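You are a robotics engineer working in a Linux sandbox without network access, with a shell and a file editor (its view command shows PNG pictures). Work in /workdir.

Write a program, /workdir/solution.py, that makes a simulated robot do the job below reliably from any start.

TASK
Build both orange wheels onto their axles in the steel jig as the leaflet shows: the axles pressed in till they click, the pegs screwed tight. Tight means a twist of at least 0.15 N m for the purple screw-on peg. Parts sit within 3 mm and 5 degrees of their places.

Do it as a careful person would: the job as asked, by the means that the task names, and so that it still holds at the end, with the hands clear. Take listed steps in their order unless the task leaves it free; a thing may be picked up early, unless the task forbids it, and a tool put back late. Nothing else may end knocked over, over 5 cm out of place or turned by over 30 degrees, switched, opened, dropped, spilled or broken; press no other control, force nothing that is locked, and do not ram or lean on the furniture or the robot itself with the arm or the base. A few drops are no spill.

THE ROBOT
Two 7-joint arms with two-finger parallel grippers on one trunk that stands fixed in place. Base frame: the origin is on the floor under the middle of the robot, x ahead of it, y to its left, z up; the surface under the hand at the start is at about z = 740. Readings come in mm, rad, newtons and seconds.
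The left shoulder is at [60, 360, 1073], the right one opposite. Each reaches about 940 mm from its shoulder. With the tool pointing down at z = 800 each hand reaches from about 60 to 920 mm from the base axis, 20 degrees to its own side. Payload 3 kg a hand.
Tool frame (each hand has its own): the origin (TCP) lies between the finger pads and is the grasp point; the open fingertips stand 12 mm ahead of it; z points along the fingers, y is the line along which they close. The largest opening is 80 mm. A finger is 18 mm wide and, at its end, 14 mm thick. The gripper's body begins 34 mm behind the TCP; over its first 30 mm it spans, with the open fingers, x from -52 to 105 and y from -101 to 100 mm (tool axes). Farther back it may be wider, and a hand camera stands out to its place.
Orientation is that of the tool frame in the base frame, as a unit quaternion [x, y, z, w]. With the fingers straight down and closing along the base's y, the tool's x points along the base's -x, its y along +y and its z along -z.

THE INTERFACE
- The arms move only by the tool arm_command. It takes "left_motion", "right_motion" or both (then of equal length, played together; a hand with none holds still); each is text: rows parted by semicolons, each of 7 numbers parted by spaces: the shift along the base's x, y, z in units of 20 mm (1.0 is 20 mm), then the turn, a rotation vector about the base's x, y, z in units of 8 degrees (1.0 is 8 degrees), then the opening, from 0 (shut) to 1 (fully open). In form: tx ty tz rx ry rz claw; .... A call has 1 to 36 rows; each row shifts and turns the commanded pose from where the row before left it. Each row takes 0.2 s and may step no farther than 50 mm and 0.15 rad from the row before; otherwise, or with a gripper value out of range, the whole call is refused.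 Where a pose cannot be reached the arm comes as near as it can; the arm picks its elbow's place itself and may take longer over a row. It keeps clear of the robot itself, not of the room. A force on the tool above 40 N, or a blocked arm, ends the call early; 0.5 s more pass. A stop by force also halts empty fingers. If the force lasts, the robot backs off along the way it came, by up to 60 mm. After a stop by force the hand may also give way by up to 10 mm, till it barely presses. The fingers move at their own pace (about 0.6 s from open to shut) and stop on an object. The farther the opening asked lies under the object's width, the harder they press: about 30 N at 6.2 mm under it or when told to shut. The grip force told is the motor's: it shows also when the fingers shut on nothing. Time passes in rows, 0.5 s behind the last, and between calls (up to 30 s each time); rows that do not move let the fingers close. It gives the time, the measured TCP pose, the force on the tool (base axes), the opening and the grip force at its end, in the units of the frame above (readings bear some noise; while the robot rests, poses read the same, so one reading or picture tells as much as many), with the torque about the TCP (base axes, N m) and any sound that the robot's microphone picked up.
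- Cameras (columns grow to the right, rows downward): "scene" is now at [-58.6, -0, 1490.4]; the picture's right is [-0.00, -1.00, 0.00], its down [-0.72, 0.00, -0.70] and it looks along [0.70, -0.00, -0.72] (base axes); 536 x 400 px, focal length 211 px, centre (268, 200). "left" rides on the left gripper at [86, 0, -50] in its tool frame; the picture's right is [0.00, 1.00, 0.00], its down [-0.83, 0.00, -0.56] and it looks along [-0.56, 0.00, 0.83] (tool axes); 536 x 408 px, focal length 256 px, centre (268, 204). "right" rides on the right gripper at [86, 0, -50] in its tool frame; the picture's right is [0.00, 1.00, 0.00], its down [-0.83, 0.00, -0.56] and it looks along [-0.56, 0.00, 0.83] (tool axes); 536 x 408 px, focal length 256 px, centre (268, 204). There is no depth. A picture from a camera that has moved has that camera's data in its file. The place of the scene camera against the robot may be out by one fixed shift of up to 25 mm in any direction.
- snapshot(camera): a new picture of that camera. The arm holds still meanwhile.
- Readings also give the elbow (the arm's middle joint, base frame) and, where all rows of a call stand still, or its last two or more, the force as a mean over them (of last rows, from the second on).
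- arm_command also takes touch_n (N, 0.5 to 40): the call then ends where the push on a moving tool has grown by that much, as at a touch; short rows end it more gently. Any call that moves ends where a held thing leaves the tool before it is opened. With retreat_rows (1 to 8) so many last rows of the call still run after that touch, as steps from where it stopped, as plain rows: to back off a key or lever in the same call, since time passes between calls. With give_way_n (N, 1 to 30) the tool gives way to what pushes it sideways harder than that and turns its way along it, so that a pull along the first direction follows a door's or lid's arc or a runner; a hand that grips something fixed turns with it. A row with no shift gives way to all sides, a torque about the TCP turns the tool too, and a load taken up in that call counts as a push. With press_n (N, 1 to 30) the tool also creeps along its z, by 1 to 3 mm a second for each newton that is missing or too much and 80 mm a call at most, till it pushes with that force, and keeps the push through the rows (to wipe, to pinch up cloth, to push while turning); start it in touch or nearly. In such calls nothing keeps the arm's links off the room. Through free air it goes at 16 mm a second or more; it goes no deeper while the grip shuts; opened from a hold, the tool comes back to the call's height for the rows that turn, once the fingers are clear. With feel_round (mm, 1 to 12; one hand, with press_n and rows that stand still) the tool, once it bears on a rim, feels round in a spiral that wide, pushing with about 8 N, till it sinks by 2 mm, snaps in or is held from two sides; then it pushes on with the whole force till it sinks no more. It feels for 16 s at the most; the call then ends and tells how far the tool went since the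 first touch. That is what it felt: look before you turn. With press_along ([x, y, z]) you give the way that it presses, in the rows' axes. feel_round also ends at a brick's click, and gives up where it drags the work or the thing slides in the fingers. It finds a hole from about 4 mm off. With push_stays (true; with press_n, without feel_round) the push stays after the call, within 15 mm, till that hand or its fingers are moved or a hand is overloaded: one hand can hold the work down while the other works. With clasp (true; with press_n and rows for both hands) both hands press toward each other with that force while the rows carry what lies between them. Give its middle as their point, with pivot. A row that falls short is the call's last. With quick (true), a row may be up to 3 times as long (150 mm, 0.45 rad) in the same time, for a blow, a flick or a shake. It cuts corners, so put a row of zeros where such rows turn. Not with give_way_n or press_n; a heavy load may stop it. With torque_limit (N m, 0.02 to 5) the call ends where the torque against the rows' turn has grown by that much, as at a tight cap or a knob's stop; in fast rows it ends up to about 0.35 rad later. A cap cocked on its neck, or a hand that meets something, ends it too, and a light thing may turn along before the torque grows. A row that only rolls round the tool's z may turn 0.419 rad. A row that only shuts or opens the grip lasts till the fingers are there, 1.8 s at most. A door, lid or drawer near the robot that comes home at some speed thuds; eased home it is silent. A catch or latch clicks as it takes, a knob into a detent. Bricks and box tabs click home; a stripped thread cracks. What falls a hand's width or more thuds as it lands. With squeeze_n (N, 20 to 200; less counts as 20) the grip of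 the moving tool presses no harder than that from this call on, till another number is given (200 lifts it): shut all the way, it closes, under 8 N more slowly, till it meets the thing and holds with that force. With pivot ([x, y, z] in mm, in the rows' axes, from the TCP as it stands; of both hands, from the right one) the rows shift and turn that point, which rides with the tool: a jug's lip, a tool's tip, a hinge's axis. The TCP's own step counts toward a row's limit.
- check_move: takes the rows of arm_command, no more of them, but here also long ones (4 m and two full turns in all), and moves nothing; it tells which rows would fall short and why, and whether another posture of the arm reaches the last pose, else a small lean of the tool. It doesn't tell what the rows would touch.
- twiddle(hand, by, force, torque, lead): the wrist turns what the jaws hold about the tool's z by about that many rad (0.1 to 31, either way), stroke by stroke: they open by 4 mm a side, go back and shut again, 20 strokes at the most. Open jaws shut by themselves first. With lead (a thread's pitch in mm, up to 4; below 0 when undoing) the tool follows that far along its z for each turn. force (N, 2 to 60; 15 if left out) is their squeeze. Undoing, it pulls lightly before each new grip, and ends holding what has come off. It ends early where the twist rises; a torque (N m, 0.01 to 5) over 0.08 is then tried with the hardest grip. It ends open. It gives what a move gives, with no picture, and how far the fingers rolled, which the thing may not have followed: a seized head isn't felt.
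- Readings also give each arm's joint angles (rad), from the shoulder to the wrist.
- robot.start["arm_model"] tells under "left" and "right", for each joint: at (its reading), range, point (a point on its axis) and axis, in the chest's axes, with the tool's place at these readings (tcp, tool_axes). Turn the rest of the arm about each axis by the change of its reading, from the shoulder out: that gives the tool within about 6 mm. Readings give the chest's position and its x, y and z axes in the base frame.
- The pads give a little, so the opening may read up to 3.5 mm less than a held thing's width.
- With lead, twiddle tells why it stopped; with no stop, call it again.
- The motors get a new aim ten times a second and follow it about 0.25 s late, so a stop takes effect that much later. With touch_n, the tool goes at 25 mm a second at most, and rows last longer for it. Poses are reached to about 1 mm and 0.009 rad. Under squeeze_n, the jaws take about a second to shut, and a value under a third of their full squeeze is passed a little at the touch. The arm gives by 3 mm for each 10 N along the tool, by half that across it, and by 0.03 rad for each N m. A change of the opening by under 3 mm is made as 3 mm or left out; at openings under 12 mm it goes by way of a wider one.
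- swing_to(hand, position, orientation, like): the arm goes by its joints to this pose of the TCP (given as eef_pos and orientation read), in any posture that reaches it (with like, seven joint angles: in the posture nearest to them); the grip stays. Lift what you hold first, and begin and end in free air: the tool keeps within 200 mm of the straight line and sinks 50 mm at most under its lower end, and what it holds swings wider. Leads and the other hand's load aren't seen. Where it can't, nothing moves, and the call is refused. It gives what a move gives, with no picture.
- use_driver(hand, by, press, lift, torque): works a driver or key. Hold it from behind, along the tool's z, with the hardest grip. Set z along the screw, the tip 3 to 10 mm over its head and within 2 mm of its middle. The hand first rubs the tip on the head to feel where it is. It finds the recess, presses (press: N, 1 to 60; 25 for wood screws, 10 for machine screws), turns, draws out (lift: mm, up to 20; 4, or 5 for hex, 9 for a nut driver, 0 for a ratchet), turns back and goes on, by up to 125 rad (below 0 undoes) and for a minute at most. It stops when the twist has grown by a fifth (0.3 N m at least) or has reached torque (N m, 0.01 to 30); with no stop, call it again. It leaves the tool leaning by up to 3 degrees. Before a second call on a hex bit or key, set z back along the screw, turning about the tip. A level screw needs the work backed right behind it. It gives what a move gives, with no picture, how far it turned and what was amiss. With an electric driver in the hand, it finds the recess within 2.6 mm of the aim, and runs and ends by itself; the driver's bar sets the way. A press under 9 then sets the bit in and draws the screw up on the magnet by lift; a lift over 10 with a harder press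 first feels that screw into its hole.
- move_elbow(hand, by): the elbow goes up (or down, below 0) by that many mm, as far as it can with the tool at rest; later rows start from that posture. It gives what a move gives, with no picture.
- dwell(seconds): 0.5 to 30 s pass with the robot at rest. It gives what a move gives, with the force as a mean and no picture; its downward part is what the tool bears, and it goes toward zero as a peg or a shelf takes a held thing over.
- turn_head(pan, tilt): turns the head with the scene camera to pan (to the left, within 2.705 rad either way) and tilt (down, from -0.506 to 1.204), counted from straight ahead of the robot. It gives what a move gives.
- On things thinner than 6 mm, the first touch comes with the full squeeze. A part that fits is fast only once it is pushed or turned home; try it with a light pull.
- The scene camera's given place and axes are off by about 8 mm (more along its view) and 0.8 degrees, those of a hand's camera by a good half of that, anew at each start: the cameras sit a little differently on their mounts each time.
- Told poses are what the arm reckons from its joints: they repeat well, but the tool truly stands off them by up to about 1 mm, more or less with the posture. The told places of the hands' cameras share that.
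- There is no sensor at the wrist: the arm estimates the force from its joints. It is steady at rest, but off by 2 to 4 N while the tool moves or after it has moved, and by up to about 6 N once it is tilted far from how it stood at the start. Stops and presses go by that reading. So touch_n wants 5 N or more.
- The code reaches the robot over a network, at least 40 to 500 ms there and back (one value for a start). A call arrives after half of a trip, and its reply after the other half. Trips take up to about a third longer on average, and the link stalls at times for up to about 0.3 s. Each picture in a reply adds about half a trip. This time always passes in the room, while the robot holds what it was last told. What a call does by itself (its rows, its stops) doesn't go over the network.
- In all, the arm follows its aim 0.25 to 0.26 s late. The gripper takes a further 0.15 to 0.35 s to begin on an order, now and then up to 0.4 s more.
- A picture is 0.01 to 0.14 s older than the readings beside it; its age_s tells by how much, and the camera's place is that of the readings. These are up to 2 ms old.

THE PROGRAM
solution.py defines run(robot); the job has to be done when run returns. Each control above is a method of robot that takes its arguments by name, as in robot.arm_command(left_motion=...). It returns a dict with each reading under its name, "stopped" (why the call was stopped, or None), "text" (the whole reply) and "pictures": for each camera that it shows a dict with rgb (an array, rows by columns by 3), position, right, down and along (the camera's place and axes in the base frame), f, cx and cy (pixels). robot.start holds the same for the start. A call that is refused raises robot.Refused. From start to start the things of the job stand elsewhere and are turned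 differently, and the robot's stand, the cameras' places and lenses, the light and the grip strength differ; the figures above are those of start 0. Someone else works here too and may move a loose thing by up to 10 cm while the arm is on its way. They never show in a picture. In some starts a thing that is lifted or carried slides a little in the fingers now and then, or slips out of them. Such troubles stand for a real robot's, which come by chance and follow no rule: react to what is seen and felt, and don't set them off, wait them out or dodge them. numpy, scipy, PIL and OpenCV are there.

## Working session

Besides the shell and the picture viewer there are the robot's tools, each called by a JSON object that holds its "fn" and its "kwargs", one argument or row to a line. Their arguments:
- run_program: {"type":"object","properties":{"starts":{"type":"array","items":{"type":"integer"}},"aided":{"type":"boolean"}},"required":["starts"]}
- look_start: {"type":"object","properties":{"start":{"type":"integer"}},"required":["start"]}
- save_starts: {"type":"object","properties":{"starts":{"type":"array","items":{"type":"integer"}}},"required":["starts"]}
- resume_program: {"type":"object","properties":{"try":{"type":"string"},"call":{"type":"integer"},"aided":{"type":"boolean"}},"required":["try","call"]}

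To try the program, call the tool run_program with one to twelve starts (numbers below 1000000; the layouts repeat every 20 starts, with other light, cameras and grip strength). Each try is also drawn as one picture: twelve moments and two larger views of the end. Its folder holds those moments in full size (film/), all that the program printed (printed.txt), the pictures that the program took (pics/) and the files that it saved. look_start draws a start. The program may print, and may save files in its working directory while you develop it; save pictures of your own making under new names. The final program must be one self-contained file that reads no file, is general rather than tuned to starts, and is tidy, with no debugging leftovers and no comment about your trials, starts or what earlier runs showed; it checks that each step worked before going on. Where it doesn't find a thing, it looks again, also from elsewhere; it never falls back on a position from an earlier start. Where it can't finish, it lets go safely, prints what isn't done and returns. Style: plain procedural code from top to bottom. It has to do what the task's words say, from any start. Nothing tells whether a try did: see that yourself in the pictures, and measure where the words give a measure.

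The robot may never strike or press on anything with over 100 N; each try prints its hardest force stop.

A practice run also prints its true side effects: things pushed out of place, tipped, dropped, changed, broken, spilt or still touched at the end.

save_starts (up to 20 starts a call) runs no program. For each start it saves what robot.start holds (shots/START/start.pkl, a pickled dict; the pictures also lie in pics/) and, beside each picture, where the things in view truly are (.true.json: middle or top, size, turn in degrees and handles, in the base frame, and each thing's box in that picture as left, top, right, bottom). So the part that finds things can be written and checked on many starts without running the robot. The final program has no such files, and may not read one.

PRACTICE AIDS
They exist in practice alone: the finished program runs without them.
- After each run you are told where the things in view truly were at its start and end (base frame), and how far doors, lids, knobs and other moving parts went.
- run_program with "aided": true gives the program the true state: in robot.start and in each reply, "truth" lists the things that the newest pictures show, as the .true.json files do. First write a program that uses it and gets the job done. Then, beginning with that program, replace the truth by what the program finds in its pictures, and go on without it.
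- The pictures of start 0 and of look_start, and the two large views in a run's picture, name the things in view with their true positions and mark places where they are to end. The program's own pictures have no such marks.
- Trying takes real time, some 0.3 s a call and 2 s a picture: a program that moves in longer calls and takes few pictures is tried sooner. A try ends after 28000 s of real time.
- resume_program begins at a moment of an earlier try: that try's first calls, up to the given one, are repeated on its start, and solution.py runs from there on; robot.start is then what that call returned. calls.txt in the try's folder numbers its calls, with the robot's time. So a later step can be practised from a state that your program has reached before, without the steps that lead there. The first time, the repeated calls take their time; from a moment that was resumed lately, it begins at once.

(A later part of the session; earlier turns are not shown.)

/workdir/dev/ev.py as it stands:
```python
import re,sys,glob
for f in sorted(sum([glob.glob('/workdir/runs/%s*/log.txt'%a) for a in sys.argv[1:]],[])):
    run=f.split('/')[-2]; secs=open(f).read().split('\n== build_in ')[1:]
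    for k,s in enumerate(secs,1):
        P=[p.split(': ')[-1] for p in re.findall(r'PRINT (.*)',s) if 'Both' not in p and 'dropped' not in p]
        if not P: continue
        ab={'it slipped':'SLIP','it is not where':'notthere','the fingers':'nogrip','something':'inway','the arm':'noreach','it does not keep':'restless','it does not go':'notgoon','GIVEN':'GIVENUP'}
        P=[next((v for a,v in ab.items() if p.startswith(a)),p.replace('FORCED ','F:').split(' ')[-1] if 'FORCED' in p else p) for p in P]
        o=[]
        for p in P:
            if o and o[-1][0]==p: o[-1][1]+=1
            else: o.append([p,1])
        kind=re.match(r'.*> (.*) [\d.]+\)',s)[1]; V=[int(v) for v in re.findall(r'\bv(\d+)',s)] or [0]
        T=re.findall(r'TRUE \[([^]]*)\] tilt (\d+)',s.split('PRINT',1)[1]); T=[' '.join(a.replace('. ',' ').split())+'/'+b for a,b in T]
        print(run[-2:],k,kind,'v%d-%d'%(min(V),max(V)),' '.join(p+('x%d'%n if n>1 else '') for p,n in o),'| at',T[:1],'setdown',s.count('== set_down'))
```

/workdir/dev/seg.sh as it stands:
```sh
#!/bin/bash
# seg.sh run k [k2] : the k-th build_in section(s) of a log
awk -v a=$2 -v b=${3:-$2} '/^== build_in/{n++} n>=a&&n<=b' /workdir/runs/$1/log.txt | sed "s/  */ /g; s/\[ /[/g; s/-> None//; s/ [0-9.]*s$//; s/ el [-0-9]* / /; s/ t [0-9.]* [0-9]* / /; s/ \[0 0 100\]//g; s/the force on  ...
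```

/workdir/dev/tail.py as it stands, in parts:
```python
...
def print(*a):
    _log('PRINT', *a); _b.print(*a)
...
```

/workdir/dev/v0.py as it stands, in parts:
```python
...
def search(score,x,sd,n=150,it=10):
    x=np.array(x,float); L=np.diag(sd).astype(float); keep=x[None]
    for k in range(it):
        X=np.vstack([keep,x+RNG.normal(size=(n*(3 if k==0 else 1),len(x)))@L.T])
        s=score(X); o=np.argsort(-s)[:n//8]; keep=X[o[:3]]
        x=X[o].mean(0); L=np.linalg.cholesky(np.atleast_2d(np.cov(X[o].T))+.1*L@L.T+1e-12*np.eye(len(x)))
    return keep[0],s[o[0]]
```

{"fn": "run_program", "kwargs": {
  "starts": [62,63,64,65,66,67,68,69,70,71,77,79],
  "aided": true
}}

```text
start 62: the program ran to its end; ended at 506 s after 301 calls; force stops 0; side effects: none; picture: runs/014_start62/film.png
truly, at the start (base frame, mm): short gold spacer middle [646.0, 231.0, 764.0], turned -90.0 degrees; blue wheel bearing middle [571.0, 231.0, 763.0], turned -90.0 degrees; short gold spacer middle [646.0, -159.0, 764.0], turned -90.0 degrees; blue wheel bearing middle [571.0, 301.0, 763.0], turned -90.0 degrees; silver core tube middle [571.0, 371.0, 765.0], turned -90.0 degrees; orange scooter wheel middle [746.0, 316.0, 774.0], turned -90.0 degrees; long red spacer middle [646.0, 301.0, 767.0], turned -90.0 degrees; blue wheel bearing middle [571.0, -159.0, 763.0], turned -90.0 degrees; long red spacer middle [646.0, -229.0, 767.0], turned -90.0 degrees; blue wheel bearing middle [571.0, -229.0, 763.0], turned -90.0 degrees; silver core tube middle [571.0, -299.0, 765.0], turned -90.0 degrees; orange scooter wheel middle [746.0, -244.0, 774.0], turned -90.0 degrees; silver short axle middle [751.0, -124.0, 782.0], turned -90.0 degrees; purple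 screw-on peg middle [525.0, 340.0, 775.0], turned -80.0 degrees; black long axle middle [751.0, 196.0, 788.0], turned -90.0 degrees; purple screw-on peg middle [646.0, -299.0, 775.0], turned -90.0 degrees
truly, at the end (base frame, mm): blue wheel bearing middle [616.0, 106.0, 812.0], turned -82.0 degrees; orange scooter wheel middle [616.0, 106.0, 804.0], turned -88.0 degrees; long red spacer middle [616.0, -34.0, 829.0], turned -90.0 degrees; blue wheel bearing middle [616.0, -34.0, 818.0], turned -165.0 degrees; orange scooter wheel middle [616.0, -34.0, 810.0], turned -90.0 degrees; purple screw-on peg middle [616.0, 106.0, 855.0], turned -80.0 degrees; black long axle middle [616.0, -34.0, 811.0], turned -89.0 degrees; purple screw-on peg middle [646.0, -299.0, 775.0], turned -90.0 degrees; teal t-shirt middle [776.0, -488.0, 775.0], its own corners (two of the hem, then the upper outer ends) [[781.0, -407.0, 742.0], [799.0, -483.0, 741.0], [678.0, -504.0, 741.0], [849.0, -427.0, 743.0]], the middle of its top edge [724.0, -580.0, 742.0], 17% lying open; steel wheel jig middle [616.0, 36.0, 767.0], turned -90.0 degrees; wheel board middle [666.0, 36.0, 754.0], turned -90.0 degrees

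start 63: the program ran to its end; ended at 390 s after 232 calls; force stops 0; side effects: none; picture: runs/014_start63/film.png
truly, at the start (base frame, mm): short gold spacer middle [646.0, 231.0, 764.0], turned -90.0 degrees; blue wheel bearing middle [571.0, 231.0, 763.0], turned -90.0 degrees; short gold spacer middle [646.0, -159.0, 764.0], turned -90.0 degrees; blue wheel bearing middle [571.0, 301.0, 763.0], turned -90.0 degrees; silver core tube middle [571.0, 371.0, 765.0], turned -90.0 degrees; orange scooter wheel middle [746.0, 316.0, 774.0], turned -90.0 degrees; long red spacer middle [646.0, 301.0, 767.0], turned -90.0 degrees; blue wheel bearing middle [571.0, -159.0, 763.0], turned -90.0 degrees; long red spacer middle [646.0, -229.0, 767.0], turned -90.0 degrees; blue wheel bearing middle [571.0, -229.0, 763.0], turned -90.0 degrees; silver core tube middle [571.0, -299.0, 765.0], turned -90.0 degrees; orange scooter wheel middle [746.0, -244.0, 774.0], turned -90.0 degrees; silver short axle middle [751.0, -124.0, 782.0], turned -90.0 degrees; purple screw-on peg middle [707.0, 135.0, 775.0], turned 33.0 degrees; black long axle middle [751.0, 196.0, 788.0], turned -90.0 degrees; purple screw-on peg middle [646.0, -299.0, 775.0], turned -90.0 degrees
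truly, at the end (base frame, mm): blue wheel bearing middle [571.0, 231.0, 763.0], turned -90.0 degrees; short gold spacer middle [645.0, -158.0, 764.0], turned -91.0 degrees; silver core tube middle [616.0, 106.0, 804.0], turned -166.0 degrees; orange scooter wheel middle [616.0, 106.0, 804.0], turned -90.0 degrees; long red spacer middle [646.0, 301.0, 767.0], turned -90.0 degrees; blue wheel bearing middle [571.0, -159.0, 763.0], turned -90.0 degrees; long red spacer middle [616.0, -34.0, 790.0], turned -93.0 degrees; blue wheel bearing middle [616.0, -34.0, 801.0], turned -90.0 degrees; silver core tube middle [616.0, -34.0, 810.0], turned -90.0 degrees; orange scooter wheel middle [616.0, -34.0, 810.0], turned -90.0 degrees; silver short axle middle [616.0, 106.0, 805.0], turned -87.0 degrees; purple screw-on peg middle [707.0, 135.0, 775.0], turned 33.0 degrees; black long axle middle [616.0, -34.0, 811.0], turned -89.0 degrees; purple screw-on peg middle [646.0, -299.0, 775.0], turned -90.0 degrees; teal t-shirt middle [776.0, -488.0, 775.0], its own corners (two of the hem, then the upper outer ends) [[781.0, -407.0, 742.0], [799.0, -483.0, 741.0], [678.0, -504.0, 741.0], [849.0, -427.0, 743.0]], the middle of its top edge [724.0, -580.0, 742.0], 17% lying open; steel wheel jig middle [616.0, 36.0, 767.0], turned -90.0 degrees

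start 64: the program ran to its end; ended at 1345 s after 482 calls; force stops 0; side effects: none; picture: runs/014_start64/film.png
truly, at the start (base frame, mm): short gold spacer middle [596.0, 181.0, 764.0], turned -90.0 degrees; blue wheel bearing middle [521.0, 181.0, 763.0], turned -90.0 degrees; short gold spacer middle [596.0, -209.0, 764.0], turned -90.0 degrees; blue wheel bearing middle [521.0, 251.0, 763.0], turned -90.0 degrees; orange scooter wheel middle [696.0, 266.0, 774.0], turned -90.0 degrees; long red spacer middle [596.0, 251.0, 767.0], turned -90.0 degrees; blue wheel bearing middle [521.0, -209.0, 763.0], turned -90.0 degrees; long red spacer middle [596.0, -279.0, 767.0], turned -90.0 degrees; blue wheel bearing middle [521.0, -279.0, 763.0], turned -90.0 degrees; silver core tube middle [521.0, -349.0, 765.0], turned -90.0 degrees; orange scooter wheel middle [696.0, -294.0, 774.0], turned -90.0 degrees; silver short axle middle [701.0, -174.0, 782.0], turned -90.0 degrees; purple screw-on peg middle [693.0, 92.0, 775.0], turned 50.0 degrees; black long axle middle [701.0, 146.0, 788.0], turned -90.0 degrees; purple screw-on peg middle [635.0, -392.0, 775.0], turned -74.0 degrees; steel wheel jig middle [566.0, -14.0, 767.0], turned -90.0 degrees
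truly, at the end (base frame, mm): short gold spacer middle [596.0, -209.0, 764.0], turned -90.0 degrees; orange scooter wheel middle [696.0, 266.0, 774.0], turned -90.0 degrees; blue wheel bearing middle [521.0, -209.0, 763.0], turned -90.0 degrees; long red spacer middle [566.0, -84.0, 790.0], turned -90.0 degrees; orange scooter wheel middle [566.0, -84.0, 810.0], turned -90.0 degrees; silver short axle middle [676.0, -92.0, 757.0], turned -69.0 degrees; purple screw-on peg middle [693.0, 92.0, 775.0], turned 50.0 degrees; black long axle middle [566.0, -84.0, 811.0], turned -91.0 degrees; purple screw-on peg middle [635.0, -392.0, 775.0], turned -74.0 degrees; teal t-shirt middle [726.0, -538.0, 775.0], its own corners (two of the hem, then the upper outer ends) [[731.0, -457.0, 742.0], [749.0, -533.0, 741.0], [628.0, -554.0, 741.0], [799.0, -477.0, 743.0]], the middle of its top edge [674.0, -630.0, 742.0], 17% lying open; steel wheel jig middle [566.0, -14.0, 767.0], turned -90.0 degrees; wheel board middle [616.0, -14.0, 754.0], turned -90.0 degrees
GIVEN UP the silver axle does not get onto the silver axle

start 65: the program ran to its end; ended at 520 s after 237 calls; force stops 0; side effects: none; picture: runs/014_start65/film.png
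truly, at the start (base frame, mm): short gold spacer middle [746.0, 281.0, 764.0], turned -90.0 degrees; blue wheel bearing middle [671.0, 281.0, 763.0], turned -90.0 degrees; short gold spacer middle [746.0, -109.0, 764.0], turned -90.0 degrees; blue wheel bearing middle [671.0, 351.0, 763.0], turned -90.0 degrees; silver core tube middle [671.0, 421.0, 765.0], turned -90.0 degrees; orange scooter wheel middle [846.0, 366.0, 774.0], turned -90.0 degrees; long red spacer middle [746.0, 351.0, 767.0], turned -90.0 degrees; blue wheel bearing middle [671.0, -109.0, 763.0], turned -90.0 degrees; long red spacer middle [746.0, -179.0, 767.0], turned -90.0 degrees; blue wheel bearing middle [671.0, -179.0, 763.0], turned -90.0 degrees; silver core tube middle [671.0, -249.0, 765.0], turned -90.0 degrees; orange scooter wheel middle [846.0, -194.0, 774.0], turned -90.0 degrees; silver short axle middle [851.0, -74.0, 782.0], turned -90.0 degrees; purple screw-on peg middle [842.0, 505.0, 757.0], turned 176.0 degrees; black long axle middle [851.0, 246.0, 788.0], turned -90.0 degrees; purple screw-on peg middle [746.0, -249.0, 775.0], turned -90.0 degrees
truly, at the end (base frame, mm): blue wheel bearing middle [716.0, 156.0, 812.0], turned -92.0 degrees; short gold spacer middle [715.0, 157.0, 820.0], turned -77.0 degrees; orange scooter wheel middle [716.0, 156.0, 804.0], turned -90.0 degrees; blue wheel bearing middle [671.0, -109.0, 763.0], turned -90.0 degrees; long red spacer middle [746.0, -179.0, 767.0], turned -90.0 degrees; blue wheel bearing middle [671.0, -179.0, 763.0], turned -90.0 degrees; silver core tube middle [671.0, -249.0, 765.0], turned -90.0 degrees; orange scooter wheel middle [846.0, -194.0, 774.0], turned -90.0 degrees; silver short axle middle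 [715.0, 156.0, 805.0], turned -80.0 degrees; purple screw-on peg middle [842.0, 505.0, 757.0], turned 176.0 degrees; black long axle middle [815.0, 117.0, 757.0], turned -89.0 degrees; purple screw-on peg middle [746.0, -249.0, 775.0], turned -90.0 degrees; teal t-shirt middle [876.0, -437.0, 775.0], its own corners (two of the hem, then the upper outer ends) [[881.0, -357.0, 742.0], [899.0, -433.0, 741.0], [778.0, -454.0, 741.0], [949.0, -377.0, 743.0]], the middle of its top edge [824.0, -530.0, 742.0], 17% lying open; steel wheel jig middle [715.0, 86.0, 767.0], turned -90.0 degrees; wheel board middle [766.0, 86.0, 754.0], turned -90.0 degrees
GIVEN UP the black axle does not get onto the black axle

start 66: the program ran to its end; ended at 1284 s after 489 calls; force stops 0; side effects: none; picture: runs/014_start66/film.png
truly, at the start (base frame, mm): short gold spacer middle [596.0, 281.0, 764.0], turned -90.0 degrees; blue wheel bearing middle [521.0, 281.0, 763.0], turned -90.0 degrees; short gold spacer middle [596.0, -109.0, 764.0], turned -90.0 degrees; blue wheel bearing middle [521.0, 351.0, 763.0], turned -90.0 degrees; silver core tube middle [521.0, 421.0, 765.0], turned -90.0 degrees; orange scooter wheel middle [696.0, 366.0, 774.0], turned -90.0 degrees; long red spacer middle [596.0, 351.0, 767.0], turned -90.0 degrees; blue wheel bearing middle [521.0, -109.0, 763.0], turned -90.0 degrees; long red spacer middle [596.0, -179.0, 767.0], turned -90.0 degrees; blue wheel bearing middle [521.0, -179.0, 763.0], turned -90.0 degrees; silver core tube middle [521.0, -249.0, 765.0], turned -90.0 degrees; orange scooter wheel middle [696.0, -194.0, 774.0], turned -90.0 degrees; silver short axle middle [701.0, -74.0, 782.0], turned -90.0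 degrees; purple screw-on peg middle [658.0, 196.0, 775.0], turned -83.0 degrees; black long axle middle [701.0, 246.0, 788.0], turned -90.0 degrees; purple screw-on peg middle [641.0, -338.0, 757.0], turned -176.0 degrees
truly, at the end (base frame, mm): short gold spacer middle [596.0, -109.0, 764.0], turned -90.0 degrees; blue wheel bearing middle [521.0, 351.0, 763.0], turned -90.0 degrees; silver core tube middle [521.0, 421.0, 765.0], turned -90.0 degrees; orange scooter wheel middle [696.0, 366.0, 774.0], turned -90.0 degrees; blue wheel bearing middle [521.0, -109.0, 763.0], turned -90.0 degrees; long red spacer middle [596.0, -179.0, 767.0], turned -90.0 degrees; blue wheel bearing middle [521.0, -179.0, 763.0], turned -90.0 degrees; silver core tube middle [521.0, -249.0, 765.0], turned -90.0 degrees; orange scooter wheel middle [696.0, -194.0, 774.0], turned -90.0 degrees; silver short axle middle [659.0, 58.0, 757.0], turned -90.0 degrees; purple screw-on peg middle [658.0, 196.0, 775.0], turned -83.0 degrees; black long axle middle [338.0, 350.0, 745.0], turned -38.0 degrees; purple screw-on peg middle [641.0, -338.0, 757.0], turned -176.0 degrees; teal t-shirt middle [726.0, -438.0, 775.0], its own corners (two of the hem, then the upper outer ends) [[731.0, -357.0, 742.0], [749.0, -433.0, 741.0], [628.0, -454.0, 741.0], [799.0, -377.0, 743.0]], the middle of its top edge [674.0, -530.0, 742.0], 17% lying open; steel wheel jig middle [566.0, 86.0, 767.0], turned -90.0 degrees; wheel board middle [616.0, 86.0, 754.0], turned -90.0 degrees
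GIVEN UP the silver axle does not get onto the silver axle
GIVEN UP the black axle does not get onto the black axle

start 67: the program ran to its end; ended at 1061 s after 426 calls; force stops 0; side effects: none; picture: runs/014_start67/film.png
truly, at the start (base frame, mm): short gold spacer middle [696.0, 231.0, 764.0], turned -90.0 degrees; blue wheel bearing middle [621.0, 231.0, 763.0], turned -90.0 degrees; short gold spacer middle [696.0, -159.0, 764.0], turned -90.0 degrees; blue wheel bearing middle [621.0, 301.0, 763.0], turned -90.0 degrees; silver core tube middle [621.0, 371.0, 765.0], turned -90.0 degrees; orange scooter wheel middle [796.0, 316.0, 774.0], turned -90.0 degrees; long red spacer middle [696.0, 301.0, 767.0], turned -90.0 degrees; blue wheel bearing middle [621.0, -159.0, 763.0], turned -90.0 degrees; long red spacer middle [696.0, -229.0, 767.0], turned -90.0 degrees; blue wheel bearing middle [621.0, -229.0, 763.0], turned -90.0 degrees; silver core tube middle [621.0, -299.0, 765.0], turned -90.0 degrees; orange scooter wheel middle [796.0, -244.0, 774.0], turned -90.0 degrees; silver short axle middle [801.0, -124.0, 782.0], turned -90.0 degrees; purple screw-on peg middle [665.0, 395.0, 775.0], turned 16.0 degrees; black long axle middle [801.0, 196.0, 788.0], turned -90.0 degrees; purple screw-on peg middle [671.0, -299.0, 775.0], turned -56.0 degrees
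truly, at the end (base frame, mm): short gold spacer middle [696.0, -159.0, 764.0], turned -90.0 degrees; orange scooter wheel middle [796.0, 316.0, 774.0], turned -90.0 degrees; blue wheel bearing middle [621.0, -159.0, 763.0], turned -90.0 degrees; long red spacer middle [666.0, -34.0, 791.0], turned -91.0 degrees; orange scooter wheel middle [796.0, -244.0, 774.0], turned -90.0 degrees; silver short axle middle [692.0, 61.0, 794.0], turned -90.0 degrees; purple screw-on peg middle [665.0, 395.0, 775.0], turned 16.0 degrees; black long axle middle [666.0, -34.0, 811.0], turned -87.0 degrees; purple screw-on peg middle [671.0, -299.0, 775.0], turned -56.0 degrees; teal t-shirt middle [826.0, -487.0, 775.0], its own corners (two of the hem, then the upper outer ends) [[831.0, -407.0, 742.0], [849.0, -483.0, 741.0], [728.0, -504.0, 741.0], [899.0, -427.0, 743.0]], the middle of its top edge [774.0, -580.0, 742.0], 17% lying open; steel wheel jig middle [666.0, 36.0, 767.0], turned -90.0 degrees; wheel board middle [716.0, 36.0, 754.0], turned -90.0 degrees
GIVEN UP the silver axle is not to be seen

start 68: the program ran to its end; ended at 484 s after 212 calls; force stops 0; side effects: none; picture: runs/014_start68/film.png
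truly, at the start (base frame, mm): short gold spacer middle [696.0, 281.0, 764.0], turned -90.0 degrees; blue wheel bearing middle [621.0, 281.0, 763.0], turned -90.0 degrees; short gold spacer middle [696.0, -109.0, 764.0], turned -90.0 degrees; blue wheel bearing middle [621.0, 351.0, 763.0], turned -90.0 degrees; silver core tube middle [621.0, 421.0, 765.0], turned -90.0 degrees; orange scooter wheel middle [796.0, 366.0, 774.0], turned -90.0 degrees; long red spacer middle [696.0, 351.0, 767.0], turned -90.0 degrees; blue wheel bearing middle [621.0, -109.0, 763.0], turned -90.0 degrees; long red spacer middle [696.0, -179.0, 767.0], turned -90.0 degrees; blue wheel bearing middle [621.0, -179.0, 763.0], turned -90.0 degrees; silver core tube middle [621.0, -249.0, 765.0], turned -90.0 degrees; orange scooter wheel middle [796.0, -194.0, 774.0], turned -90.0 degrees; silver short axle middle [801.0, -74.0, 782.0], turned -90.0 degrees; purple screw-on peg middle [675.0, 433.0, 775.0], turned 95.0 degrees; black long axle middle [801.0, 246.0, 788.0], turned -90.0 degrees; purple screw-on peg middle [822.0, -290.0, 775.0], turned -73.0 degrees
truly, at the end (base frame, mm): short gold spacer middle [670.0, 178.0, 768.0], turned -89.0 degrees; short gold spacer middle [696.0, -109.0, 764.0], turned -90.0 degrees; orange scooter wheel middle [796.0, 366.0, 774.0], turned -90.0 degrees; blue wheel bearing middle [621.0, -109.0, 763.0], turned -90.0 degrees; long red spacer middle [696.0, -179.0, 767.0], turned -90.0 degrees; blue wheel bearing middle [621.0, -179.0, 763.0], turned -90.0 degrees; silver core tube middle [621.0, -249.0, 765.0], turned -90.0 degrees; orange scooter wheel middle [796.0, -194.0, 774.0], turned -90.0 degrees; silver short axle middle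 [666.0, 156.0, 805.0], turned -83.0 degrees; purple screw-on peg middle [675.0, 433.0, 775.0], turned 95.0 degrees; purple screw-on peg middle [822.0, -290.0, 775.0], turned -73.0 degrees; teal t-shirt middle [826.0, -438.0, 775.0], its own corners (two of the hem, then the upper outer ends) [[831.0, -357.0, 742.0], [849.0, -433.0, 741.0], [728.0, -454.0, 741.0], [899.0, -377.0, 743.0]], the middle of its top edge [774.0, -530.0, 742.0], 17% lying open; steel wheel jig middle [666.0, 86.0, 767.0], turned -90.0 degrees; wheel board middle [716.0, 86.0, 754.0], turned -90.0 degrees
GIVEN UP the black axle does not get onto the black axle
GIVEN UP the gold spacer does not get onto the silver axle

start 69: the program ran to its end; ended at 532 s after 202 calls; force stops 0; side effects: none; picture: runs/014_start69/film.png
truly, at the start (base frame, mm): short gold spacer middle [746.0, 181.0, 764.0], turned -90.0 degrees; blue wheel bearing middle [671.0, 181.0, 763.0], turned -90.0 degrees; short gold spacer middle [746.0, -209.0, 764.0], turned -90.0 degrees; blue wheel bearing middle [671.0, 251.0, 763.0], turned -90.0 degrees; silver core tube middle [671.0, 321.0, 765.0], turned -90.0 degrees; orange scooter wheel middle [846.0, 266.0, 774.0], turned -90.0 degrees; long red spacer middle [746.0, 251.0, 767.0], turned -90.0 degrees; blue wheel bearing middle [671.0, -209.0, 763.0], turned -90.0 degrees; long red spacer middle [746.0, -279.0, 767.0], turned -90.0 degrees; blue wheel bearing middle [671.0, -279.0, 763.0], turned -90.0 degrees; silver core tube middle [671.0, -349.0, 765.0], turned -90.0 degrees; orange scooter wheel middle [846.0, -294.0, 774.0], turned -90.0 degrees; silver short axle middle [851.0, -174.0, 782.0], turned -90.0 degrees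; purple screw-on peg middle [746.0, 321.0, 775.0], turned -90.0 degrees; black long axle middle [851.0, 146.0, 788.0], turned -90.0 degrees; purple screw-on peg middle [746.0, -338.0, 775.0], turned 69.0 degrees
truly, at the end (base frame, mm): short gold spacer middle [746.0, -209.0, 764.0], turned -90.0 degrees; orange scooter wheel middle [846.0, 266.0, 774.0], turned -90.0 degrees; blue wheel bearing middle [671.0, -209.0, 763.0], turned -90.0 degrees; long red spacer middle [718.0, -111.0, 771.0], turned -90.0 degrees; blue wheel bearing middle [671.0, -279.0, 763.0], turned -90.0 degrees; silver core tube middle [671.0, -349.0, 765.0], turned -90.0 degrees; orange scooter wheel middle [846.0, -294.0, 774.0], turned -90.0 degrees; silver short axle middle [812.0, -64.0, 757.0], turned -65.0 degrees; purple screw-on peg middle [746.0, 321.0, 775.0], turned -90.0 degrees; black long axle middle [716.0, -84.0, 811.0], turned -90.0 degrees; purple screw-on peg middle [746.0, -338.0, 775.0], turned 69.0 degrees; teal t-shirt middle [876.0, -537.0, 775.0], its own corners (two of the hem, then the upper outer ends) [[881.0, -457.0, 742.0], [899.0, -533.0, 741.0], [778.0, -554.0, 741.0], [949.0, -477.0, 743.0]], the middle of its top edge [824.0, -630.0, 742.0], 17% lying open; steel wheel jig middle [716.0, -14.0, 767.0], turned -90.0 degrees; wheel board middle [766.0, -14.0, 754.0], turned -90.0 degrees
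GIVEN UP the silver axle does not get onto the silver axle
GIVEN UP the red spacer does not get onto the black axle

start 70: the program ran to its end; ended at 581 s after 228 calls; force stops 20, the hardest at 55 N; side effects: none; picture: runs/014_start70/film.png
truly, at the start (base frame, mm): short gold spacer middle [596.0, 131.0, 764.0], turned -90.0 degrees; blue wheel bearing middle [521.0, 131.0, 763.0], turned -90.0 degrees; short gold spacer middle [596.0, -259.0, 764.0], turned -90.0 degrees; blue wheel bearing middle [521.0, 201.0, 763.0], turned -90.0 degrees; silver core tube middle [521.0, 271.0, 765.0], turned -90.0 degrees; orange scooter wheel middle [696.0, 216.0, 774.0], turned -90.0 degrees; long red spacer middle [596.0, 201.0, 767.0], turned -90.0 degrees; blue wheel bearing middle [521.0, -259.0, 763.0], turned -90.0 degrees; long red spacer middle [596.0, -329.0, 767.0], turned -90.0 degrees; blue wheel bearing middle [521.0, -329.0, 763.0], turned -90.0 degrees; silver core tube middle [521.0, -399.0, 765.0], turned -90.0 degrees; orange scooter wheel middle [696.0, -344.0, 774.0], turned -90.0 degrees; silver short axle middle [701.0, -224.0, 782.0], turned -90.0 degrees; purple screw-on peg middle [576.0, 266.0, 775.0], turned 142.0 degrees; black long axle middle [701.0, 96.0, 788.0], turned -90.0 degrees; purple screw-on peg middle [571.0, -420.0, 775.0], turned 124.0 degrees
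truly, at the end (base frame, mm): short gold spacer middle [595.0, 131.0, 764.0], turned -90.0 degrees; blue wheel bearing middle [520.0, 131.0, 763.0], turned -90.0 degrees; short gold spacer middle [595.0, -259.0, 764.0], turned -90.0 degrees; blue wheel bearing middle [520.0, 201.0, 763.0], turned -90.0 degrees; orange scooter wheel middle [695.0, 216.0, 774.0], turned -90.0 degrees; long red spacer middle [595.0, 201.0, 767.0], turned -90.0 degrees; blue wheel bearing middle [520.0, -259.0, 763.0], turned -90.0 degrees; long red spacer middle [595.0, -329.0, 767.0], turned -90.0 degrees; blue wheel bearing middle [520.0, -329.0, 763.0], turned -90.0 degrees; silver core tube middle [521.0, -399.0, 765.0], turned -90.0 degrees; orange scooter wheel middle [695.0, -344.0, 774.0], turned -90.0 degrees; silver short axle middle [579.0, -42.0, 769.0], turned 34.0 degrees; purple screw-on peg middle [575.0, 266.0, 775.0], turned 142.0 degrees; black long axle middle [802.0, -67.0, 745.0], turned -1.0 degrees; purple screw-on peg middle [570.0, -420.0, 775.0], turned 124.0 degrees; teal t-shirt middle [726.0, -588.0, 775.0], its own corners (two of the hem, then the upper outer ends) [[731.0, -507.0, 742.0], [749.0, -583.0, 741.0], [628.0, -604.0, 741.0], [799.0, -527.0, 743.0]], the middle of its top edge [674.0, -680.0, 742.0], 17% lying open
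GIVEN UP the silver axle is not to be seen
GIVEN UP the black axle does not get onto the black axle

start 71: the program ran to its end; ended at 1357 s after 485 calls; force stops 0; side effects: none; picture: runs/014_start71/film.png
truly, at the start (base frame, mm): short gold spacer middle [596.0, 131.0, 764.0], turned -90.0 degrees; short gold spacer middle [596.0, -259.0, 764.0], turned -90.0 degrees; orange scooter wheel middle [696.0, 216.0, 774.0], turned -90.0 degrees; long red spacer middle [596.0, 201.0, 767.0], turned -90.0 degrees; blue wheel bearing middle [521.0, -259.0, 763.0], turned -90.0 degrees; long red spacer middle [596.0, -329.0, 767.0], turned -90.0 degrees; blue wheel bearing middle [521.0, -329.0, 763.0], turned -90.0 degrees; silver core tube middle [521.0, -399.0, 765.0], turned -90.0 degrees; orange scooter wheel middle [696.0, -344.0, 774.0], turned -90.0 degrees; silver short axle middle [701.0, -224.0, 782.0], turned -90.0 degrees; purple screw-on peg middle [514.0, 310.0, 775.0], turned -162.0 degrees; black long axle middle [701.0, 96.0, 788.0], turned -90.0 degrees; purple screw-on peg middle [674.0, -442.0, 775.0], turned 123.0 degrees; wheel board middle [616.0, -64.0, 754.0], turned -90.0 degrees; steel wheel jig middle [566.0, -64.0, 767.0], turned -90.0 degrees; wheel leaflet middle [878.0, -64.0, 873.0], turned -90.0 degrees
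truly, at the end (base frame, mm): short gold spacer middle [596.0, 131.0, 764.0], turned -90.0 degrees; blue wheel bearing middle [521.0, 131.0, 763.0], turned -90.0 degrees; short gold spacer middle [597.0, -260.0, 764.0], turned -89.0 degrees; orange scooter wheel middle [696.0, 216.0, 774.0], turned -90.0 degrees; long red spacer middle [566.0, -134.0, 829.0], turned -89.0 degrees; blue wheel bearing middle [566.0, -134.0, 818.0], turned -86.0 degrees; long red spacer middle [566.0, -134.0, 790.0], turned -90.0 degrees; orange scooter wheel middle [566.0, -133.0, 810.0], turned -94.0 degrees; silver short axle middle [730.0, -221.0, 766.0], turned -87.0 degrees; purple screw-on peg middle [514.0, 310.0, 775.0], turned -162.0 degrees; black long axle middle [566.0, -134.0, 811.0], turned -97.0 degrees; purple screw-on peg middle [566.0, -134.0, 867.0], turned 41.0 degrees; teal t-shirt middle [724.0, -606.0, 771.0], its own corners (two of the hem, then the upper outer ends) [[729.0, -515.0, 742.0], [746.0, -591.0, 741.0], [631.0, -639.0, 741.0], [796.0, -531.0, 743.0]], the middle of its top edge [684.0, -700.0, 742.0], 18% lying open; steel wheel jig middle [566.0, -64.0, 767.0], turned -90.0 degrees; wheel board middle [616.0, -64.0, 754.0], turned -90.0 degrees
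GIVEN UP the silver axle does not get onto the silver axle

start 77: the program ran to its end; ended at 813 s after 306 calls; force stops 2, the hardest at 40 N; side effects: none; picture: runs/014_start77/film.png
truly, at the start (base frame, mm): short gold spacer middle [696.0, 131.0, 764.0], turned -90.0 degrees; blue wheel bearing middle [621.0, 131.0, 763.0], turned -90.0 degrees; short gold spacer middle [696.0, -259.0, 764.0], turned -90.0 degrees; blue wheel bearing middle [621.0, 201.0, 763.0], turned -90.0 degrees; silver core tube middle [621.0, 271.0, 765.0], turned -90.0 degrees; orange scooter wheel middle [796.0, 216.0, 774.0], turned -90.0 degrees; long red spacer middle [696.0, 201.0, 767.0], turned -90.0 degrees; blue wheel bearing middle [621.0, -259.0, 763.0], turned -90.0 degrees; long red spacer middle [696.0, -329.0, 767.0], turned -90.0 degrees; blue wheel bearing middle [621.0, -329.0, 763.0], turned -90.0 degrees; silver core tube middle [621.0, -399.0, 765.0], turned -90.0 degrees; orange scooter wheel middle [796.0, -344.0, 774.0], turned -90.0 degrees; silver short axle middle [801.0, -224.0, 782.0], turned -90.0 degrees; purple screw-on peg middle [615.0, 363.0, 757.0], turned 5.0 degrees; black long axle middle [801.0, 96.0, 788.0], turned -90.0 degrees; purple screw-on peg middle [719.0, -443.0, 775.0], turned -94.0 degrees
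truly, at the end (base frame, mm): orange scooter wheel middle [666.0, 7.0, 804.0], turned -90.0 degrees; long red spacer middle [666.0, -134.0, 829.0], turned -91.0 degrees; blue wheel bearing middle [666.0, -133.0, 818.0], turned -88.0 degrees; orange scooter wheel middle [666.0, -133.0, 810.0], turned -89.0 degrees; purple screw-on peg middle [666.0, 6.0, 848.0], turned -86.0 degrees; black long axle middle [666.0, -134.0, 811.0], turned -92.0 degrees; purple screw-on peg middle [666.0, -134.0, 860.0], turned -130.0 degrees; teal t-shirt middle [826.0, -588.0, 775.0], its own corners (two of the hem, then the upper outer ends) [[831.0, -507.0, 742.0], [849.0, -583.0, 741.0], [728.0, -604.0, 741.0], [899.0, -527.0, 743.0]], the middle of its top edge [774.0, -680.0, 742.0], 17% lying open; steel wheel jig middle [666.0, -64.0, 767.0], turned -90.0 degrees; wheel board middle [716.0, -64.0, 754.0], turned -90.0 degrees
GIVEN pop test 13 2
Stopped: the arm does not get there.
Not done on the silver axle: nothing
Not done on the black axle: nothing

start 79: the program ran to its end; ended at 1064 s after 394 calls; force stops 0; side effects: none; picture: runs/014_start79/film.png
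truly, at the start (base frame, mm): short gold spacer middle [596.0, 131.0, 764.0], turned -90.0 degrees; blue wheel bearing middle [521.0, 131.0, 763.0], turned -90.0 degrees; short gold spacer middle [596.0, -259.0, 764.0], turned -90.0 degrees; blue wheel bearing middle [521.0, 201.0, 763.0], turned -90.0 degrees; silver core tube middle [521.0, 271.0, 765.0], turned -90.0 degrees; orange scooter wheel middle [696.0, 216.0, 774.0], turned -90.0 degrees; long red spacer middle [596.0, 201.0, 767.0], turned -90.0 degrees; blue wheel bearing middle [521.0, -259.0, 763.0], turned -90.0 degrees; long red spacer middle [596.0, -329.0, 767.0], turned -90.0 degrees; blue wheel bearing middle [521.0, -329.0, 763.0], turned -90.0 degrees; silver core tube middle [521.0, -399.0, 765.0], turned -90.0 degrees; orange scooter wheel middle [696.0, -344.0, 774.0], turned -90.0 degrees; silver short axle middle [701.0, -224.0, 782.0], turned -90.0 degrees; purple screw-on peg middle [628.0, 355.0, 757.0], turned 177.0 degrees; black long axle middle [701.0, 96.0, 788.0], turned -90.0 degrees; purple screw-on peg middle [581.0, -441.0, 775.0], turned 93.0 degrees
truly, at the end (base frame, mm): orange scooter wheel middle [566.0, 5.0, 804.0], turned -90.0 degrees; long red spacer middle [566.0, -135.0, 830.0], turned -91.0 degrees; blue wheel bearing middle [566.0, -134.0, 819.0], turned -91.0 degrees; orange scooter wheel middle [566.0, -134.0, 810.0], turned -89.0 degrees; purple screw-on peg middle [566.0, 5.0, 848.0], turned 112.0 degrees; black long axle middle [566.0, -135.0, 811.0], turned -93.0 degrees; purple screw-on peg middle [566.0, -135.0, 860.0], turned 142.0 degrees; teal t-shirt middle [726.0, -588.0, 775.0], its own corners (two of the hem, then the upper outer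 ends) [[731.0, -507.0, 742.0], [749.0, -583.0, 741.0], [628.0, -604.0, 741.0], [799.0, -527.0, 743.0]], the middle of its top edge [674.0, -680.0, 742.0], 17% lying open; steel wheel jig middle [566.0, -65.0, 767.0], turned -90.0 degrees; wheel board middle [616.0, -64.0, 754.0], turned -90.0 degrees
The peg for the silver axle: it slipped out of the fingers.
Both wheels are built, the axles have clicked in and the pegs are tight.
```

```bash
cd /workdir/dev && sed -i "s/'the fingers':'nogrip'/'the fingers did':'nogrip','the fingers do ':'noaccess','it lay':'DRAG'/" ev.py && python ev.py 014 | cut -c1-260; grep TORQUE ../runs/014_start79/log.txt | awk '{print $2,$3,$6}' | tr -d ']' | sed 's/left //; s/right //' | tr '\n' ';'
```

```text
62 1 silver axle v13-18 0/0 | at ['751 -124 782.5/0'] setdown 0
62 4 red spacer v24-32 0.15/60 | at ['644 -192 759.5/90'] setdown 1
62 9 wheel v46-51 SLIP | at ['728 290 772./10'] setdown 0
62 12 bearing v59-64 0.55/0 | at ['596 -154 755.5/180'] setdown 0
62 15 peg v73-80 0.55/0 test over. nothing peg | at ['576 203 775./0'] setdown 0
63 1 silver axle v13-25 0.15/0 notthere | at ['726 -83 782.5/0'] setdown 0
63 5 bearing v34-42 0.55/0 inway | at ['596 185 760./28'] setdown 0
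63 7 core tube v47-54 0.15/60 | at ['590 312 757./180'] setdown 0
63 10 wheel v62-67 0.3/0 test over. bearing, gold spacer, peg bearing, red spacer, peg | at ['705 -176 764./0'] setdown 0
64 1 silver axle v13-189 0.3/25 nottherex8 nogrip nottherex4 GIVENUP | at ['676 -92 757./93'] setdown 0
64 11 bearing v0-0 test over. gold spacer, peg bearing, red spacer, peg | at [] setdown 0
65 1 silver axle v15-20 0.15/25 SLIP | at ['851 -73 782.5/0'] setdown 0
65 2 black axle v21-34 0.55/0 noreach DRAG noreachx8 DRAG noreachx2 GIVENUP | at ['815 117 757.5/92'] setdown 0
65 9 wheel v45-50 SLIP | at ['845 366 774./0'] setdown 0
65 14 red spacer v0-0 test over. pegx2 | at [] setdown 0
66 1 silver axle v13-172 0.55/0 nottherex5 nogrip notthere nogrip nottherex4 nogrip GIVENUP | at ['659 58 757./93'] setdown 0
66 2 black axle v173-197 0.3/25 GIVENUP | at ['677 161 757.5/92'] setdown 7
67 1 silver axle v13-157 0.8/0 nottherex9 nogrip notthere nogrip GIVENUP | at ['692 62 794.5/0'] setdown 0
67 2 black axle v158-161 0/0 | at ['801 196 788.5/0'] setdown 0
67 9 wheel v0-0 test over. bearing, gold spacer, peg wheel, bearing, red spacer, peg | at [] setdown 0
68 1 silver axle v13-24 0.03/0 | at ['797 -66 798.5/0'] setdown 0
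68 2 black axle v25-52 0.03/0 inway notgoon nottherex2 GIVENUP | at ['797 240 804.5/0'] setdown 5
68 3 gold spacer v53-54 0.8/0 noaccessx13 GIVENUP | at ['670 178 768.5/0'] setdown 0
68 15 peg v0-0 test over. nothing peg | at [] setdown 0
69 1 silver axle v13-69 0.55/25 nottherex4 noreachx6 DRAG noreachx2 GIVENUP | at ['812 -64 757.5/93'] setdown 0
69 4 red spacer v74-75 0.8/0 noaccessx13 GIVENUP | at ['718 -111 771.5/0'] setdown 0
69 10 wheel v0-0 test over. bearing, gold spacer, peg bearing, red spacer, peg | at [] setdown 0
70 1 silver axle v13-56 0.95/0 nottherex2 GIVENUP | at ['584 -41 769./93'] setdown 0
70 2 black axle v57-81 0.95/0 noreachx2 DRAG noreachx2 DRAG inway noreach DRAG noreachx2 DRAG noreach GIVENUP | at ['776 -111 745./92'] setdown 0
70 12 bearing v0-0 test over. gold spacer, peg red spacer, peg | at [] setdown 0
71 1 silver axle v13-161 0/10 nottherex7 DRAG nottherex5 GIVENUP | at ['729 -221 766./111'] setdown 0
71 16 peg v182-192 0.95/0 | at ['578 -305 775./0'] setdown 0
77 10 wheel v38-39 GIVENUP | at [] setdown 0
77 16 peg v66-71 noreach nothingx2 | at [] setdown 0
79 15 peg v53-68 SLIP | at ['382 4 756.5/90'] setdown 3
-35.1 0.08;-36.2 0.29;-37.7 0.33;-38.9 0.23;-40.6 0.31;-42.1 0.32;-43.5 0.37;-45.0 0.3;-46.7 0.22;-51.6 0.3;-56.9 0.22;-61.8 -0.05;-66.5 0.49;-71.7 0.33;-76.5 0.4;-81.5 0.36;-86.5 0.3;-91.8 0.3;-96.6 0.32;-102.0 0.12;-106.6 0.35;-111.3 0.42;24.1 0.11;25.4 -0.01;26.9 -0.04;28.2 0.02;29.8 0.0;31.3 0.0;33.0 0.08;34.4 0.13;35.9 0.06;40.7 -0.06;45.9 0.01;50.8 -0.03;56.1 -0.13;61.1 -0.06;65.9 0.02;70.8 0.23;76.2 0.17;81.1 0.2;86.3 0.23;90.9 0.12;96.1 0.07;101.1 0.03;
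```

```bash
cd /workdir/dev && python - <<'E'
import re,glob,numpy as np
np.set_printoptions(precision=0,suppress=True)
for f in sorted(glob.glob('/workdir/runs/01[0124]*/log.txt')):
    L=open(f).read().split('\n')
    for i,l in enumerate(L):
        if 'slipped out' in l:
            P=[(np.array(re.search(r'\[([^]]*)\] e ',x)[1].split(),float),float(re.search(r' t ([\d.]+)',x)[1])) for x in L[max(0,i-12):i] if re.match(r'\d+ [lr] ',x)]
            print(f[14:25],l[10:24],P[-1][0]-P[-2][0],'%.1f s'%(P[-1][1]-P[-2][1]),P[-2][0]-P[-3][0])
E
W=150 ./seg.sh 014_start77 15 16 | grep -v "^ #" | grep -B4 -A3 "PRINT\|above" | head -60
```

```text
011_start33 red spacer for [-1.  0. 88.] 1.3 s [0. 0. 0.]
011_start33 peg for the bl [ -1.   0. 114.] 1.2 s [-0.  0.  0.]
011_start35 red spacer for [ -3.  18. 106.] 1.5 s [0. 0. 0.]
011_start37 peg for the si [ -0.   0. 115.] 1.5 s [ 0. -0. -0.]
011_start42 gold spacer fo [ -29. -111.   95.] 2.2 s [0. 0. 0.]
011_start43 red spacer for [ -2. -20. 106.] 1.7 s [ 0. -0.  0.]
012_start46 black axle for [ -6. -10.  99.] 1.6 s [0. 0. 0.]
012_start57 red spacer for [ -4.  28. 106.] 1.5 s [-0.  0.  0.]
012_start57 wheel for the  [-2. -3. 88.] 1.4 s [0. 0. 0.]
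014_start62 wheel for the  [-43. -67.  89.] 1.8 s [ 0. -0.  0.]
014_start65 silver axle fo [-6. 12. 67.] 1.2 s [-0.  0. -0.]
014_start65 wheel for the  [-1.  0. 76.] 1.2 s [0. 0. 0.]
014_start79 peg for the si [-3. -1. 85.] 2.1 s [ 0.  0. -0.]
301 r [665.1 -134.6 927.7] e [0.1 -0.1 -0. ] F [-0.4, 0.1, -1.3] g 46.7 
303 r [627.2 -384.4 921.7] e [0.2 -0. -0. ] F [-1.5, 0.6, 0.8] g 46.7 
304 l [666.2 85.2 836.7] e [0.1 -1.9 23. ] F [-0.6, 0.1, 2.1] g 9.1 the force on the tool passed its limit at 40 N (the readings
305 l [666.6 87.6 836.3] e [0.5 0.5 22.6] F [-0.8, 1.2, 4.2] g 0.0 the force on the tool passed its limit at 40 N (the readings
PRINT Stopped: the arm does not get there.
PRINT Not done on the silver axle: nothing
PRINT Not done on the black axle: nothing
306 l [625.1 255.6 922.3] e [0.2 0. 0.6] F [-0.3, -0.3, 0.8] g 0.0 
```

```bash
cd /workdir/dev && W=200 ./seg.sh 014_start68 2 | head -62 | cut -c1-175; echo; W=200 ./seg.sh 014_start66 2 | grep "pick_up\|locate" | head -8
```

```text
== build_in (<black [666. 16.8]> black axle 774.27)
69 r [630.1 -238.5 918.4] e [0.3 0.7 -2.9] F [0.5, 0.4, 0.9] g 19.9 
 # plan_grip (left <black axle [800.8 246.2 787.8]> <black [666. 16.8]>) -> (-0.15 0.00 0)
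70 l [800.9 246.8 853. ] e [0.1 0.6 -0.3] F [2.4, -0.4, -0.2] g 45.1 
 # locate ((v25) <black axle [800.8 246.2 787.8]>) -> True <black axle [800.9 246.3 787.8]> 0.75 TRUE [801. 246. 788.5] tilt 0
72 l [801. 246.5 843.2] e [0.1 0.2 0.4] F [0.5, -1.2, -0.2] g 19.9 
73 l {touch_n: 6} [800.4 246. 798. ] e [-0.5 -0.3 -0.3] F [2.4, 1.2, -0.1] g 19.9 
74 l [800.5 246.5 798.2] e [-0.4 0.2 -0.1] F [2.6, 1.2, 0.2] g 7.0 
 # pick_up (left <black axle [800.8 246.2 787.8]> <black [666. 16.8]>)  [-0.5 -0. 10.4] 0.2 deg
PRINT FORCED black axle 0.03/0
75 l [796.5 239. 877.4] e [-0.4 -0.4 1.2] F [-1.0, -0.4, 0.9] g 7.0 foot [797. 238.8 830.5] 
76 l [796.4 239.4 886.3] e [-0.5 0. 0.1] F [-0.7, -0.5, -0.7] g 11.9 
PRINT The black axle for the black axle: dropped.
== seek (<black axle [796.9 239.4 876.2]>)
77 l [706. 141.1 900.9] e [-0.5 -0.4 -0.4] F [0.0, -0.5, -0.4] g 79.8 
 # find_loose ((v26) <black axle [796.9 239.4 876.2]>) -> ([822.2 252. 781.9] [-0.9 -0.5 -0. ] 1.12)
 # seek (<black axle [796.9 239.4 876.2]>)  <black axle [800.8 246.2 787.8]>TRUE [797. 240. 804.5] tilt 0
 # plan_grip (left <black axle [800.8 246.2 787.8]> <black [666. 16.8]>) -> (-0.15 0.00 0)
79 l [800.4 246.4 853.5] e [-0.4 0.2 0.2] F [0.7, 0.0, 0.9] g 44.8 
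 # locate ((v27) <black axle [800.8 246.2 787.8]>) -> True <black axle [800.5 246.2 787.8]> 0.00 TRUE [797. 240. 804.5] tilt 0
81 l [799.9 246.3 842.6] e [-0.6 0.1 -0.2] F [-0.1, 0.9, 1.6] g 19.6 
82 l {touch_n: 6} [801.5 247.2 803.6] e [1. 1. 5.3] F [0.4, -0.1, 2.4] g 19.9 TOUCH
PRINT The black axle for the black axle: something is in the way of the hand.
 # plan_grip (left <black axle [800.5 246.2 787.8]> <black [666. 16.8]>) -> (0.63 0.00 0)
83 l [799.2 245.5 852.9] e [-1.3 -0.7 -0.4] F [1.6, -0.2, 0.1] g 44.8 
 # locate ((v28) <black axle [800.5 246.2 787.8]>) -> True <black axle [800.8 246.1 787.8]> 0.08 TRUE [810. 247. 794.] tilt 16
85 l [800.2 245.8 842.8] e [-0.6 -0.3 0. ] F [0.0, 0.2, 1.2] g 19.9 
86 l {touch_n: 6} [800.6 246. 799.2] e [-0.2 -0.1 0.9] F [0.5, -0.3, 1.5] g 19.9 
87 l [800.6 246.1 798.7] e [-0.2 -0. 0.4] F [0.5, -0.4, 1.3] g 7.0 
 # pick_up (left <black axle [800.5 246.2 787.8]> <black [666. 16.8]>)  [-0.2 -0. 10.9] 0.1 deg
88 l [665.2 16.1 853.8] e [-0.7 -0.6 0.1] F [-0.7, -0.8, 0.5] g 7.0 foot [665.3 16.2 806.4] 
 # check_load (v29 False)  [-0.2 0. 10.9] 0.1 deg at [665.4 16.2 842.9] TRUE [672. 21. 849.5] tilt 14
 # sight_stack (v29 <black [666. 16.8]>)  <black [666.1 16.4]> 1.36
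90 l [666.1 16. 848.5] e [0.1 -0.3 -0.2] F [-0.5, -0.2, 0.4] g 7.0 foot [666.2 16.1 801.1] 
91 l {touch_n: 9} [665.9 15.8 821.7] e [-0. -0.7 1. ] F [0.8, 0.5, 0.8] g 7.0 foot [666. 15.9 774.3] 
92 l {press_n: 17} [666.2 15.7 816.6] e [0.3 -0.8 -4.1] F [-2.2, 3.2, 17.0] g 7.0 foot [666.6 15.9 769.2] 
93 l [665.8 15.9 816.6] e [-0.4 0.2 -6.8] F [1.6, 1.1, 5.4] g 7.0 foot [666.4 16.2 769.2] 
94 l {press_n: 22} [666.9 16. 816. ] e [1.1 0.1 -0.6] F [-3.0, 2.8, 20.7] g 7.0 foot [667.7 16.3 768.6] 
95 l [666.6 16.2 816.1] e [-0.3 0.2 -8.7] F [0.9, 1.7, 6.2] g 7.0 foot [667.1 16.5 768.7] 
96 l {press_n: 27} [667.3 16.2 813.2] e [0.7 0. -2.9] F [-4.9, 5.4, 25.4] g 7.0 foot [667.9 16.6 765.8] 
97 l [666.8 16.6 813.2] e [-0.5 0.4 -10.8] F [2.2, 0.8, 6.0] g 7.0 foot [667.5 16.8 765.8] 
98 l [665.6 16.6 851.7] e [-1.2 0. -2. ] F [1.1, 0.0, 1.5] g 7.0 foot [665.9 16.8 804.3] 
99 l [665.8 15.3 852.8] e [-0.2 -1. -0.9] F [0.1, -0.1, 1.1] g 7.0 foot [665.7 15.3 805.4] 
 # check_load (v30 True)  [-0.2 0. 10.9] -23.1 deg at [665.9 15.4 841.9] TRUE [672. 20. 851.5] tilt 16
 # sight_stack (v30 <black [666.1 16.4]>)  <black [665.8 16.2]> 1.36
101 l [662.8 14.1 847.5] e [0.6 0.5 -0.2] F [1.0, 0.2, 0.0] g 7.0 foot [666.4 16.5 801. ] 
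102 l {touch_n: 9} [662.1 13.1 819.1] e [0.2 -0.3 -0.6] F [-1.4, 0.8, 0.2] g 7.0 foot [665.6 15.6 772.6] 
103 l {press_n: 17} [662.5 12.8 816.2] e [0.6 -0.6 -3.5] F [-4.5, 5.7, 16.1] g 7.0 foot [666.4 15.4 769.7] 
104 l [662.3 12.4 816.3] e [-0.2 -0.4 -6.7] F [-0.8, -0.4, 4.5] g 7.0 foot [665.9 14.9 769.8] 
105 l {press_n: 22} [662.4 11.7 816.3] e [0.1 -0.7 0. ] F [-6.8, 4.5, 21.6] g 7.0 foot [666.2 14.3 769.8] 
106 l [662.3 11.8 816.4] e [-0.1 0.1 -8.7] F [-1.3, 0.3, 4.9] g 7.0 foot [665.8 14.3 769.9] 
107 l {press_n: 27} [663. 12. 815.1] e [0.7 0.2 -1.3] F [-5.3, 5.8, 25.4] g 7.0 foot [666.9 14.7 768.7] 
108 l [662.6 12.2 815. ] e [-0.4 0.2 -10.9] F [0.6, 0.7, 6.6] g 7.0 foot [666.4 14.5 768.5] 
109 l [661.9 12.9 849.4] e [-0.7 0.7 -3.3] F [0.5, 0.9, -1.5] g 7.0 foot [665.4 15.5 802.9] 
110 l [661.8 13.1 852.9] e [-0.4 -0.4 0.2] F [-0.3, 0.2, -0.9] g 7.0 foot [665.3 15.7 806.4] 
 # check_load (v31 True)  [-0.2 0. 10.9] -23.1 deg at [665.4 15.7 842.9] TRUE [668. 18. 856.] tilt 6
 # sight_stack (v31 <black [665.8 16.2]>)  <black [666.1 16.4]> 1.32
112 l [661.9 13.2 848.6] e [-0.5 -0.5 0.9] F [0.1, 0.9, -0.4] g 7.0 foot [665.4 15.8 802.1] 
113 l {touch_n: 9} [662.4 14.5 820.1] e [-0.4 0.4 0.4] F [1.1, 0.7, -1.3] g 7.0 foot [665.9 17.1 773.6] 
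114 l {press_n: 17} [663. 13.6 815. ] e [0.2 -0.5 -4.7] F [-4.3, 5.0, 17.4] g 7.0 foot [666.8 16.2 768.5] 
115 l [663.2 13.4 815. ] e [0.2 -0.2 -6.8] F [-1.3, 1.0, 4.6] g 7.0 foot [666.8 15.8 768.5] 
116 l {press_n: 22} [663. 13.2 814.9] e [-0.2 -0.2 -0.1] F [-4.7, 5.2, 22.0] g 7.0 foot [667. 15.7 768.5] 

 # locate ((v173) <black axle [700.9 246.1 788.1]>) -> True <black axle [701.2 245.9 788.1]> 0.82 TRUE [701. 246. 788.5] tilt 0
 # pick_up (left <black axle [700.9 246.1 788.1]> <black [565.9 16.2]>)  [0.5 -0. 10.2] 0.1 deg
 # locate ((v175 v176) <black axle [672. 160.2 764.7] [97 -23 -8]>) -> False <black axle [678.5 160. 758. ] [97 -24 -6]> 0.95 TRUE [677. 161. 757.5] tilt 92
 # locate ((v177 v178) <black axle [678.5 160. 758. ] [97 -24 -6]>) -> True <black axle [677.9 159.9 757.5] [97 -24 -2]> 0.83 TRUE [677. 161. 757.5] tilt 92
 # pick_up (left <black axle [672. 160.2 764.7] [97 -23 -8]> <black [565.9 16.2]>)  [16.1 -0. 14.9] -75.1 deg
 # locate ((v180 v181) <black axle [336.8 351.6 746. ] [47 -88 0]>) -> True <black axle [337.3 351.6 745.9] [47 -89 -1]> 0.95 TRUE [337. 352. 745.] tilt 92
 # pick_up (left <black axle [336.8 351.6 746. ] [47 -88 0]> <black [565.9 16.2]>)  [5.7 0. 15.1] -58.8 deg
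 # locate ((v183 v184) <black axle [336.5 351.8 746. ] [47 -88 0]>) -> True <black axle [336.2 352.1 745.6] [46 -89 -1]> 0.93 TRUE [336. 352. 745.] tilt 92
```

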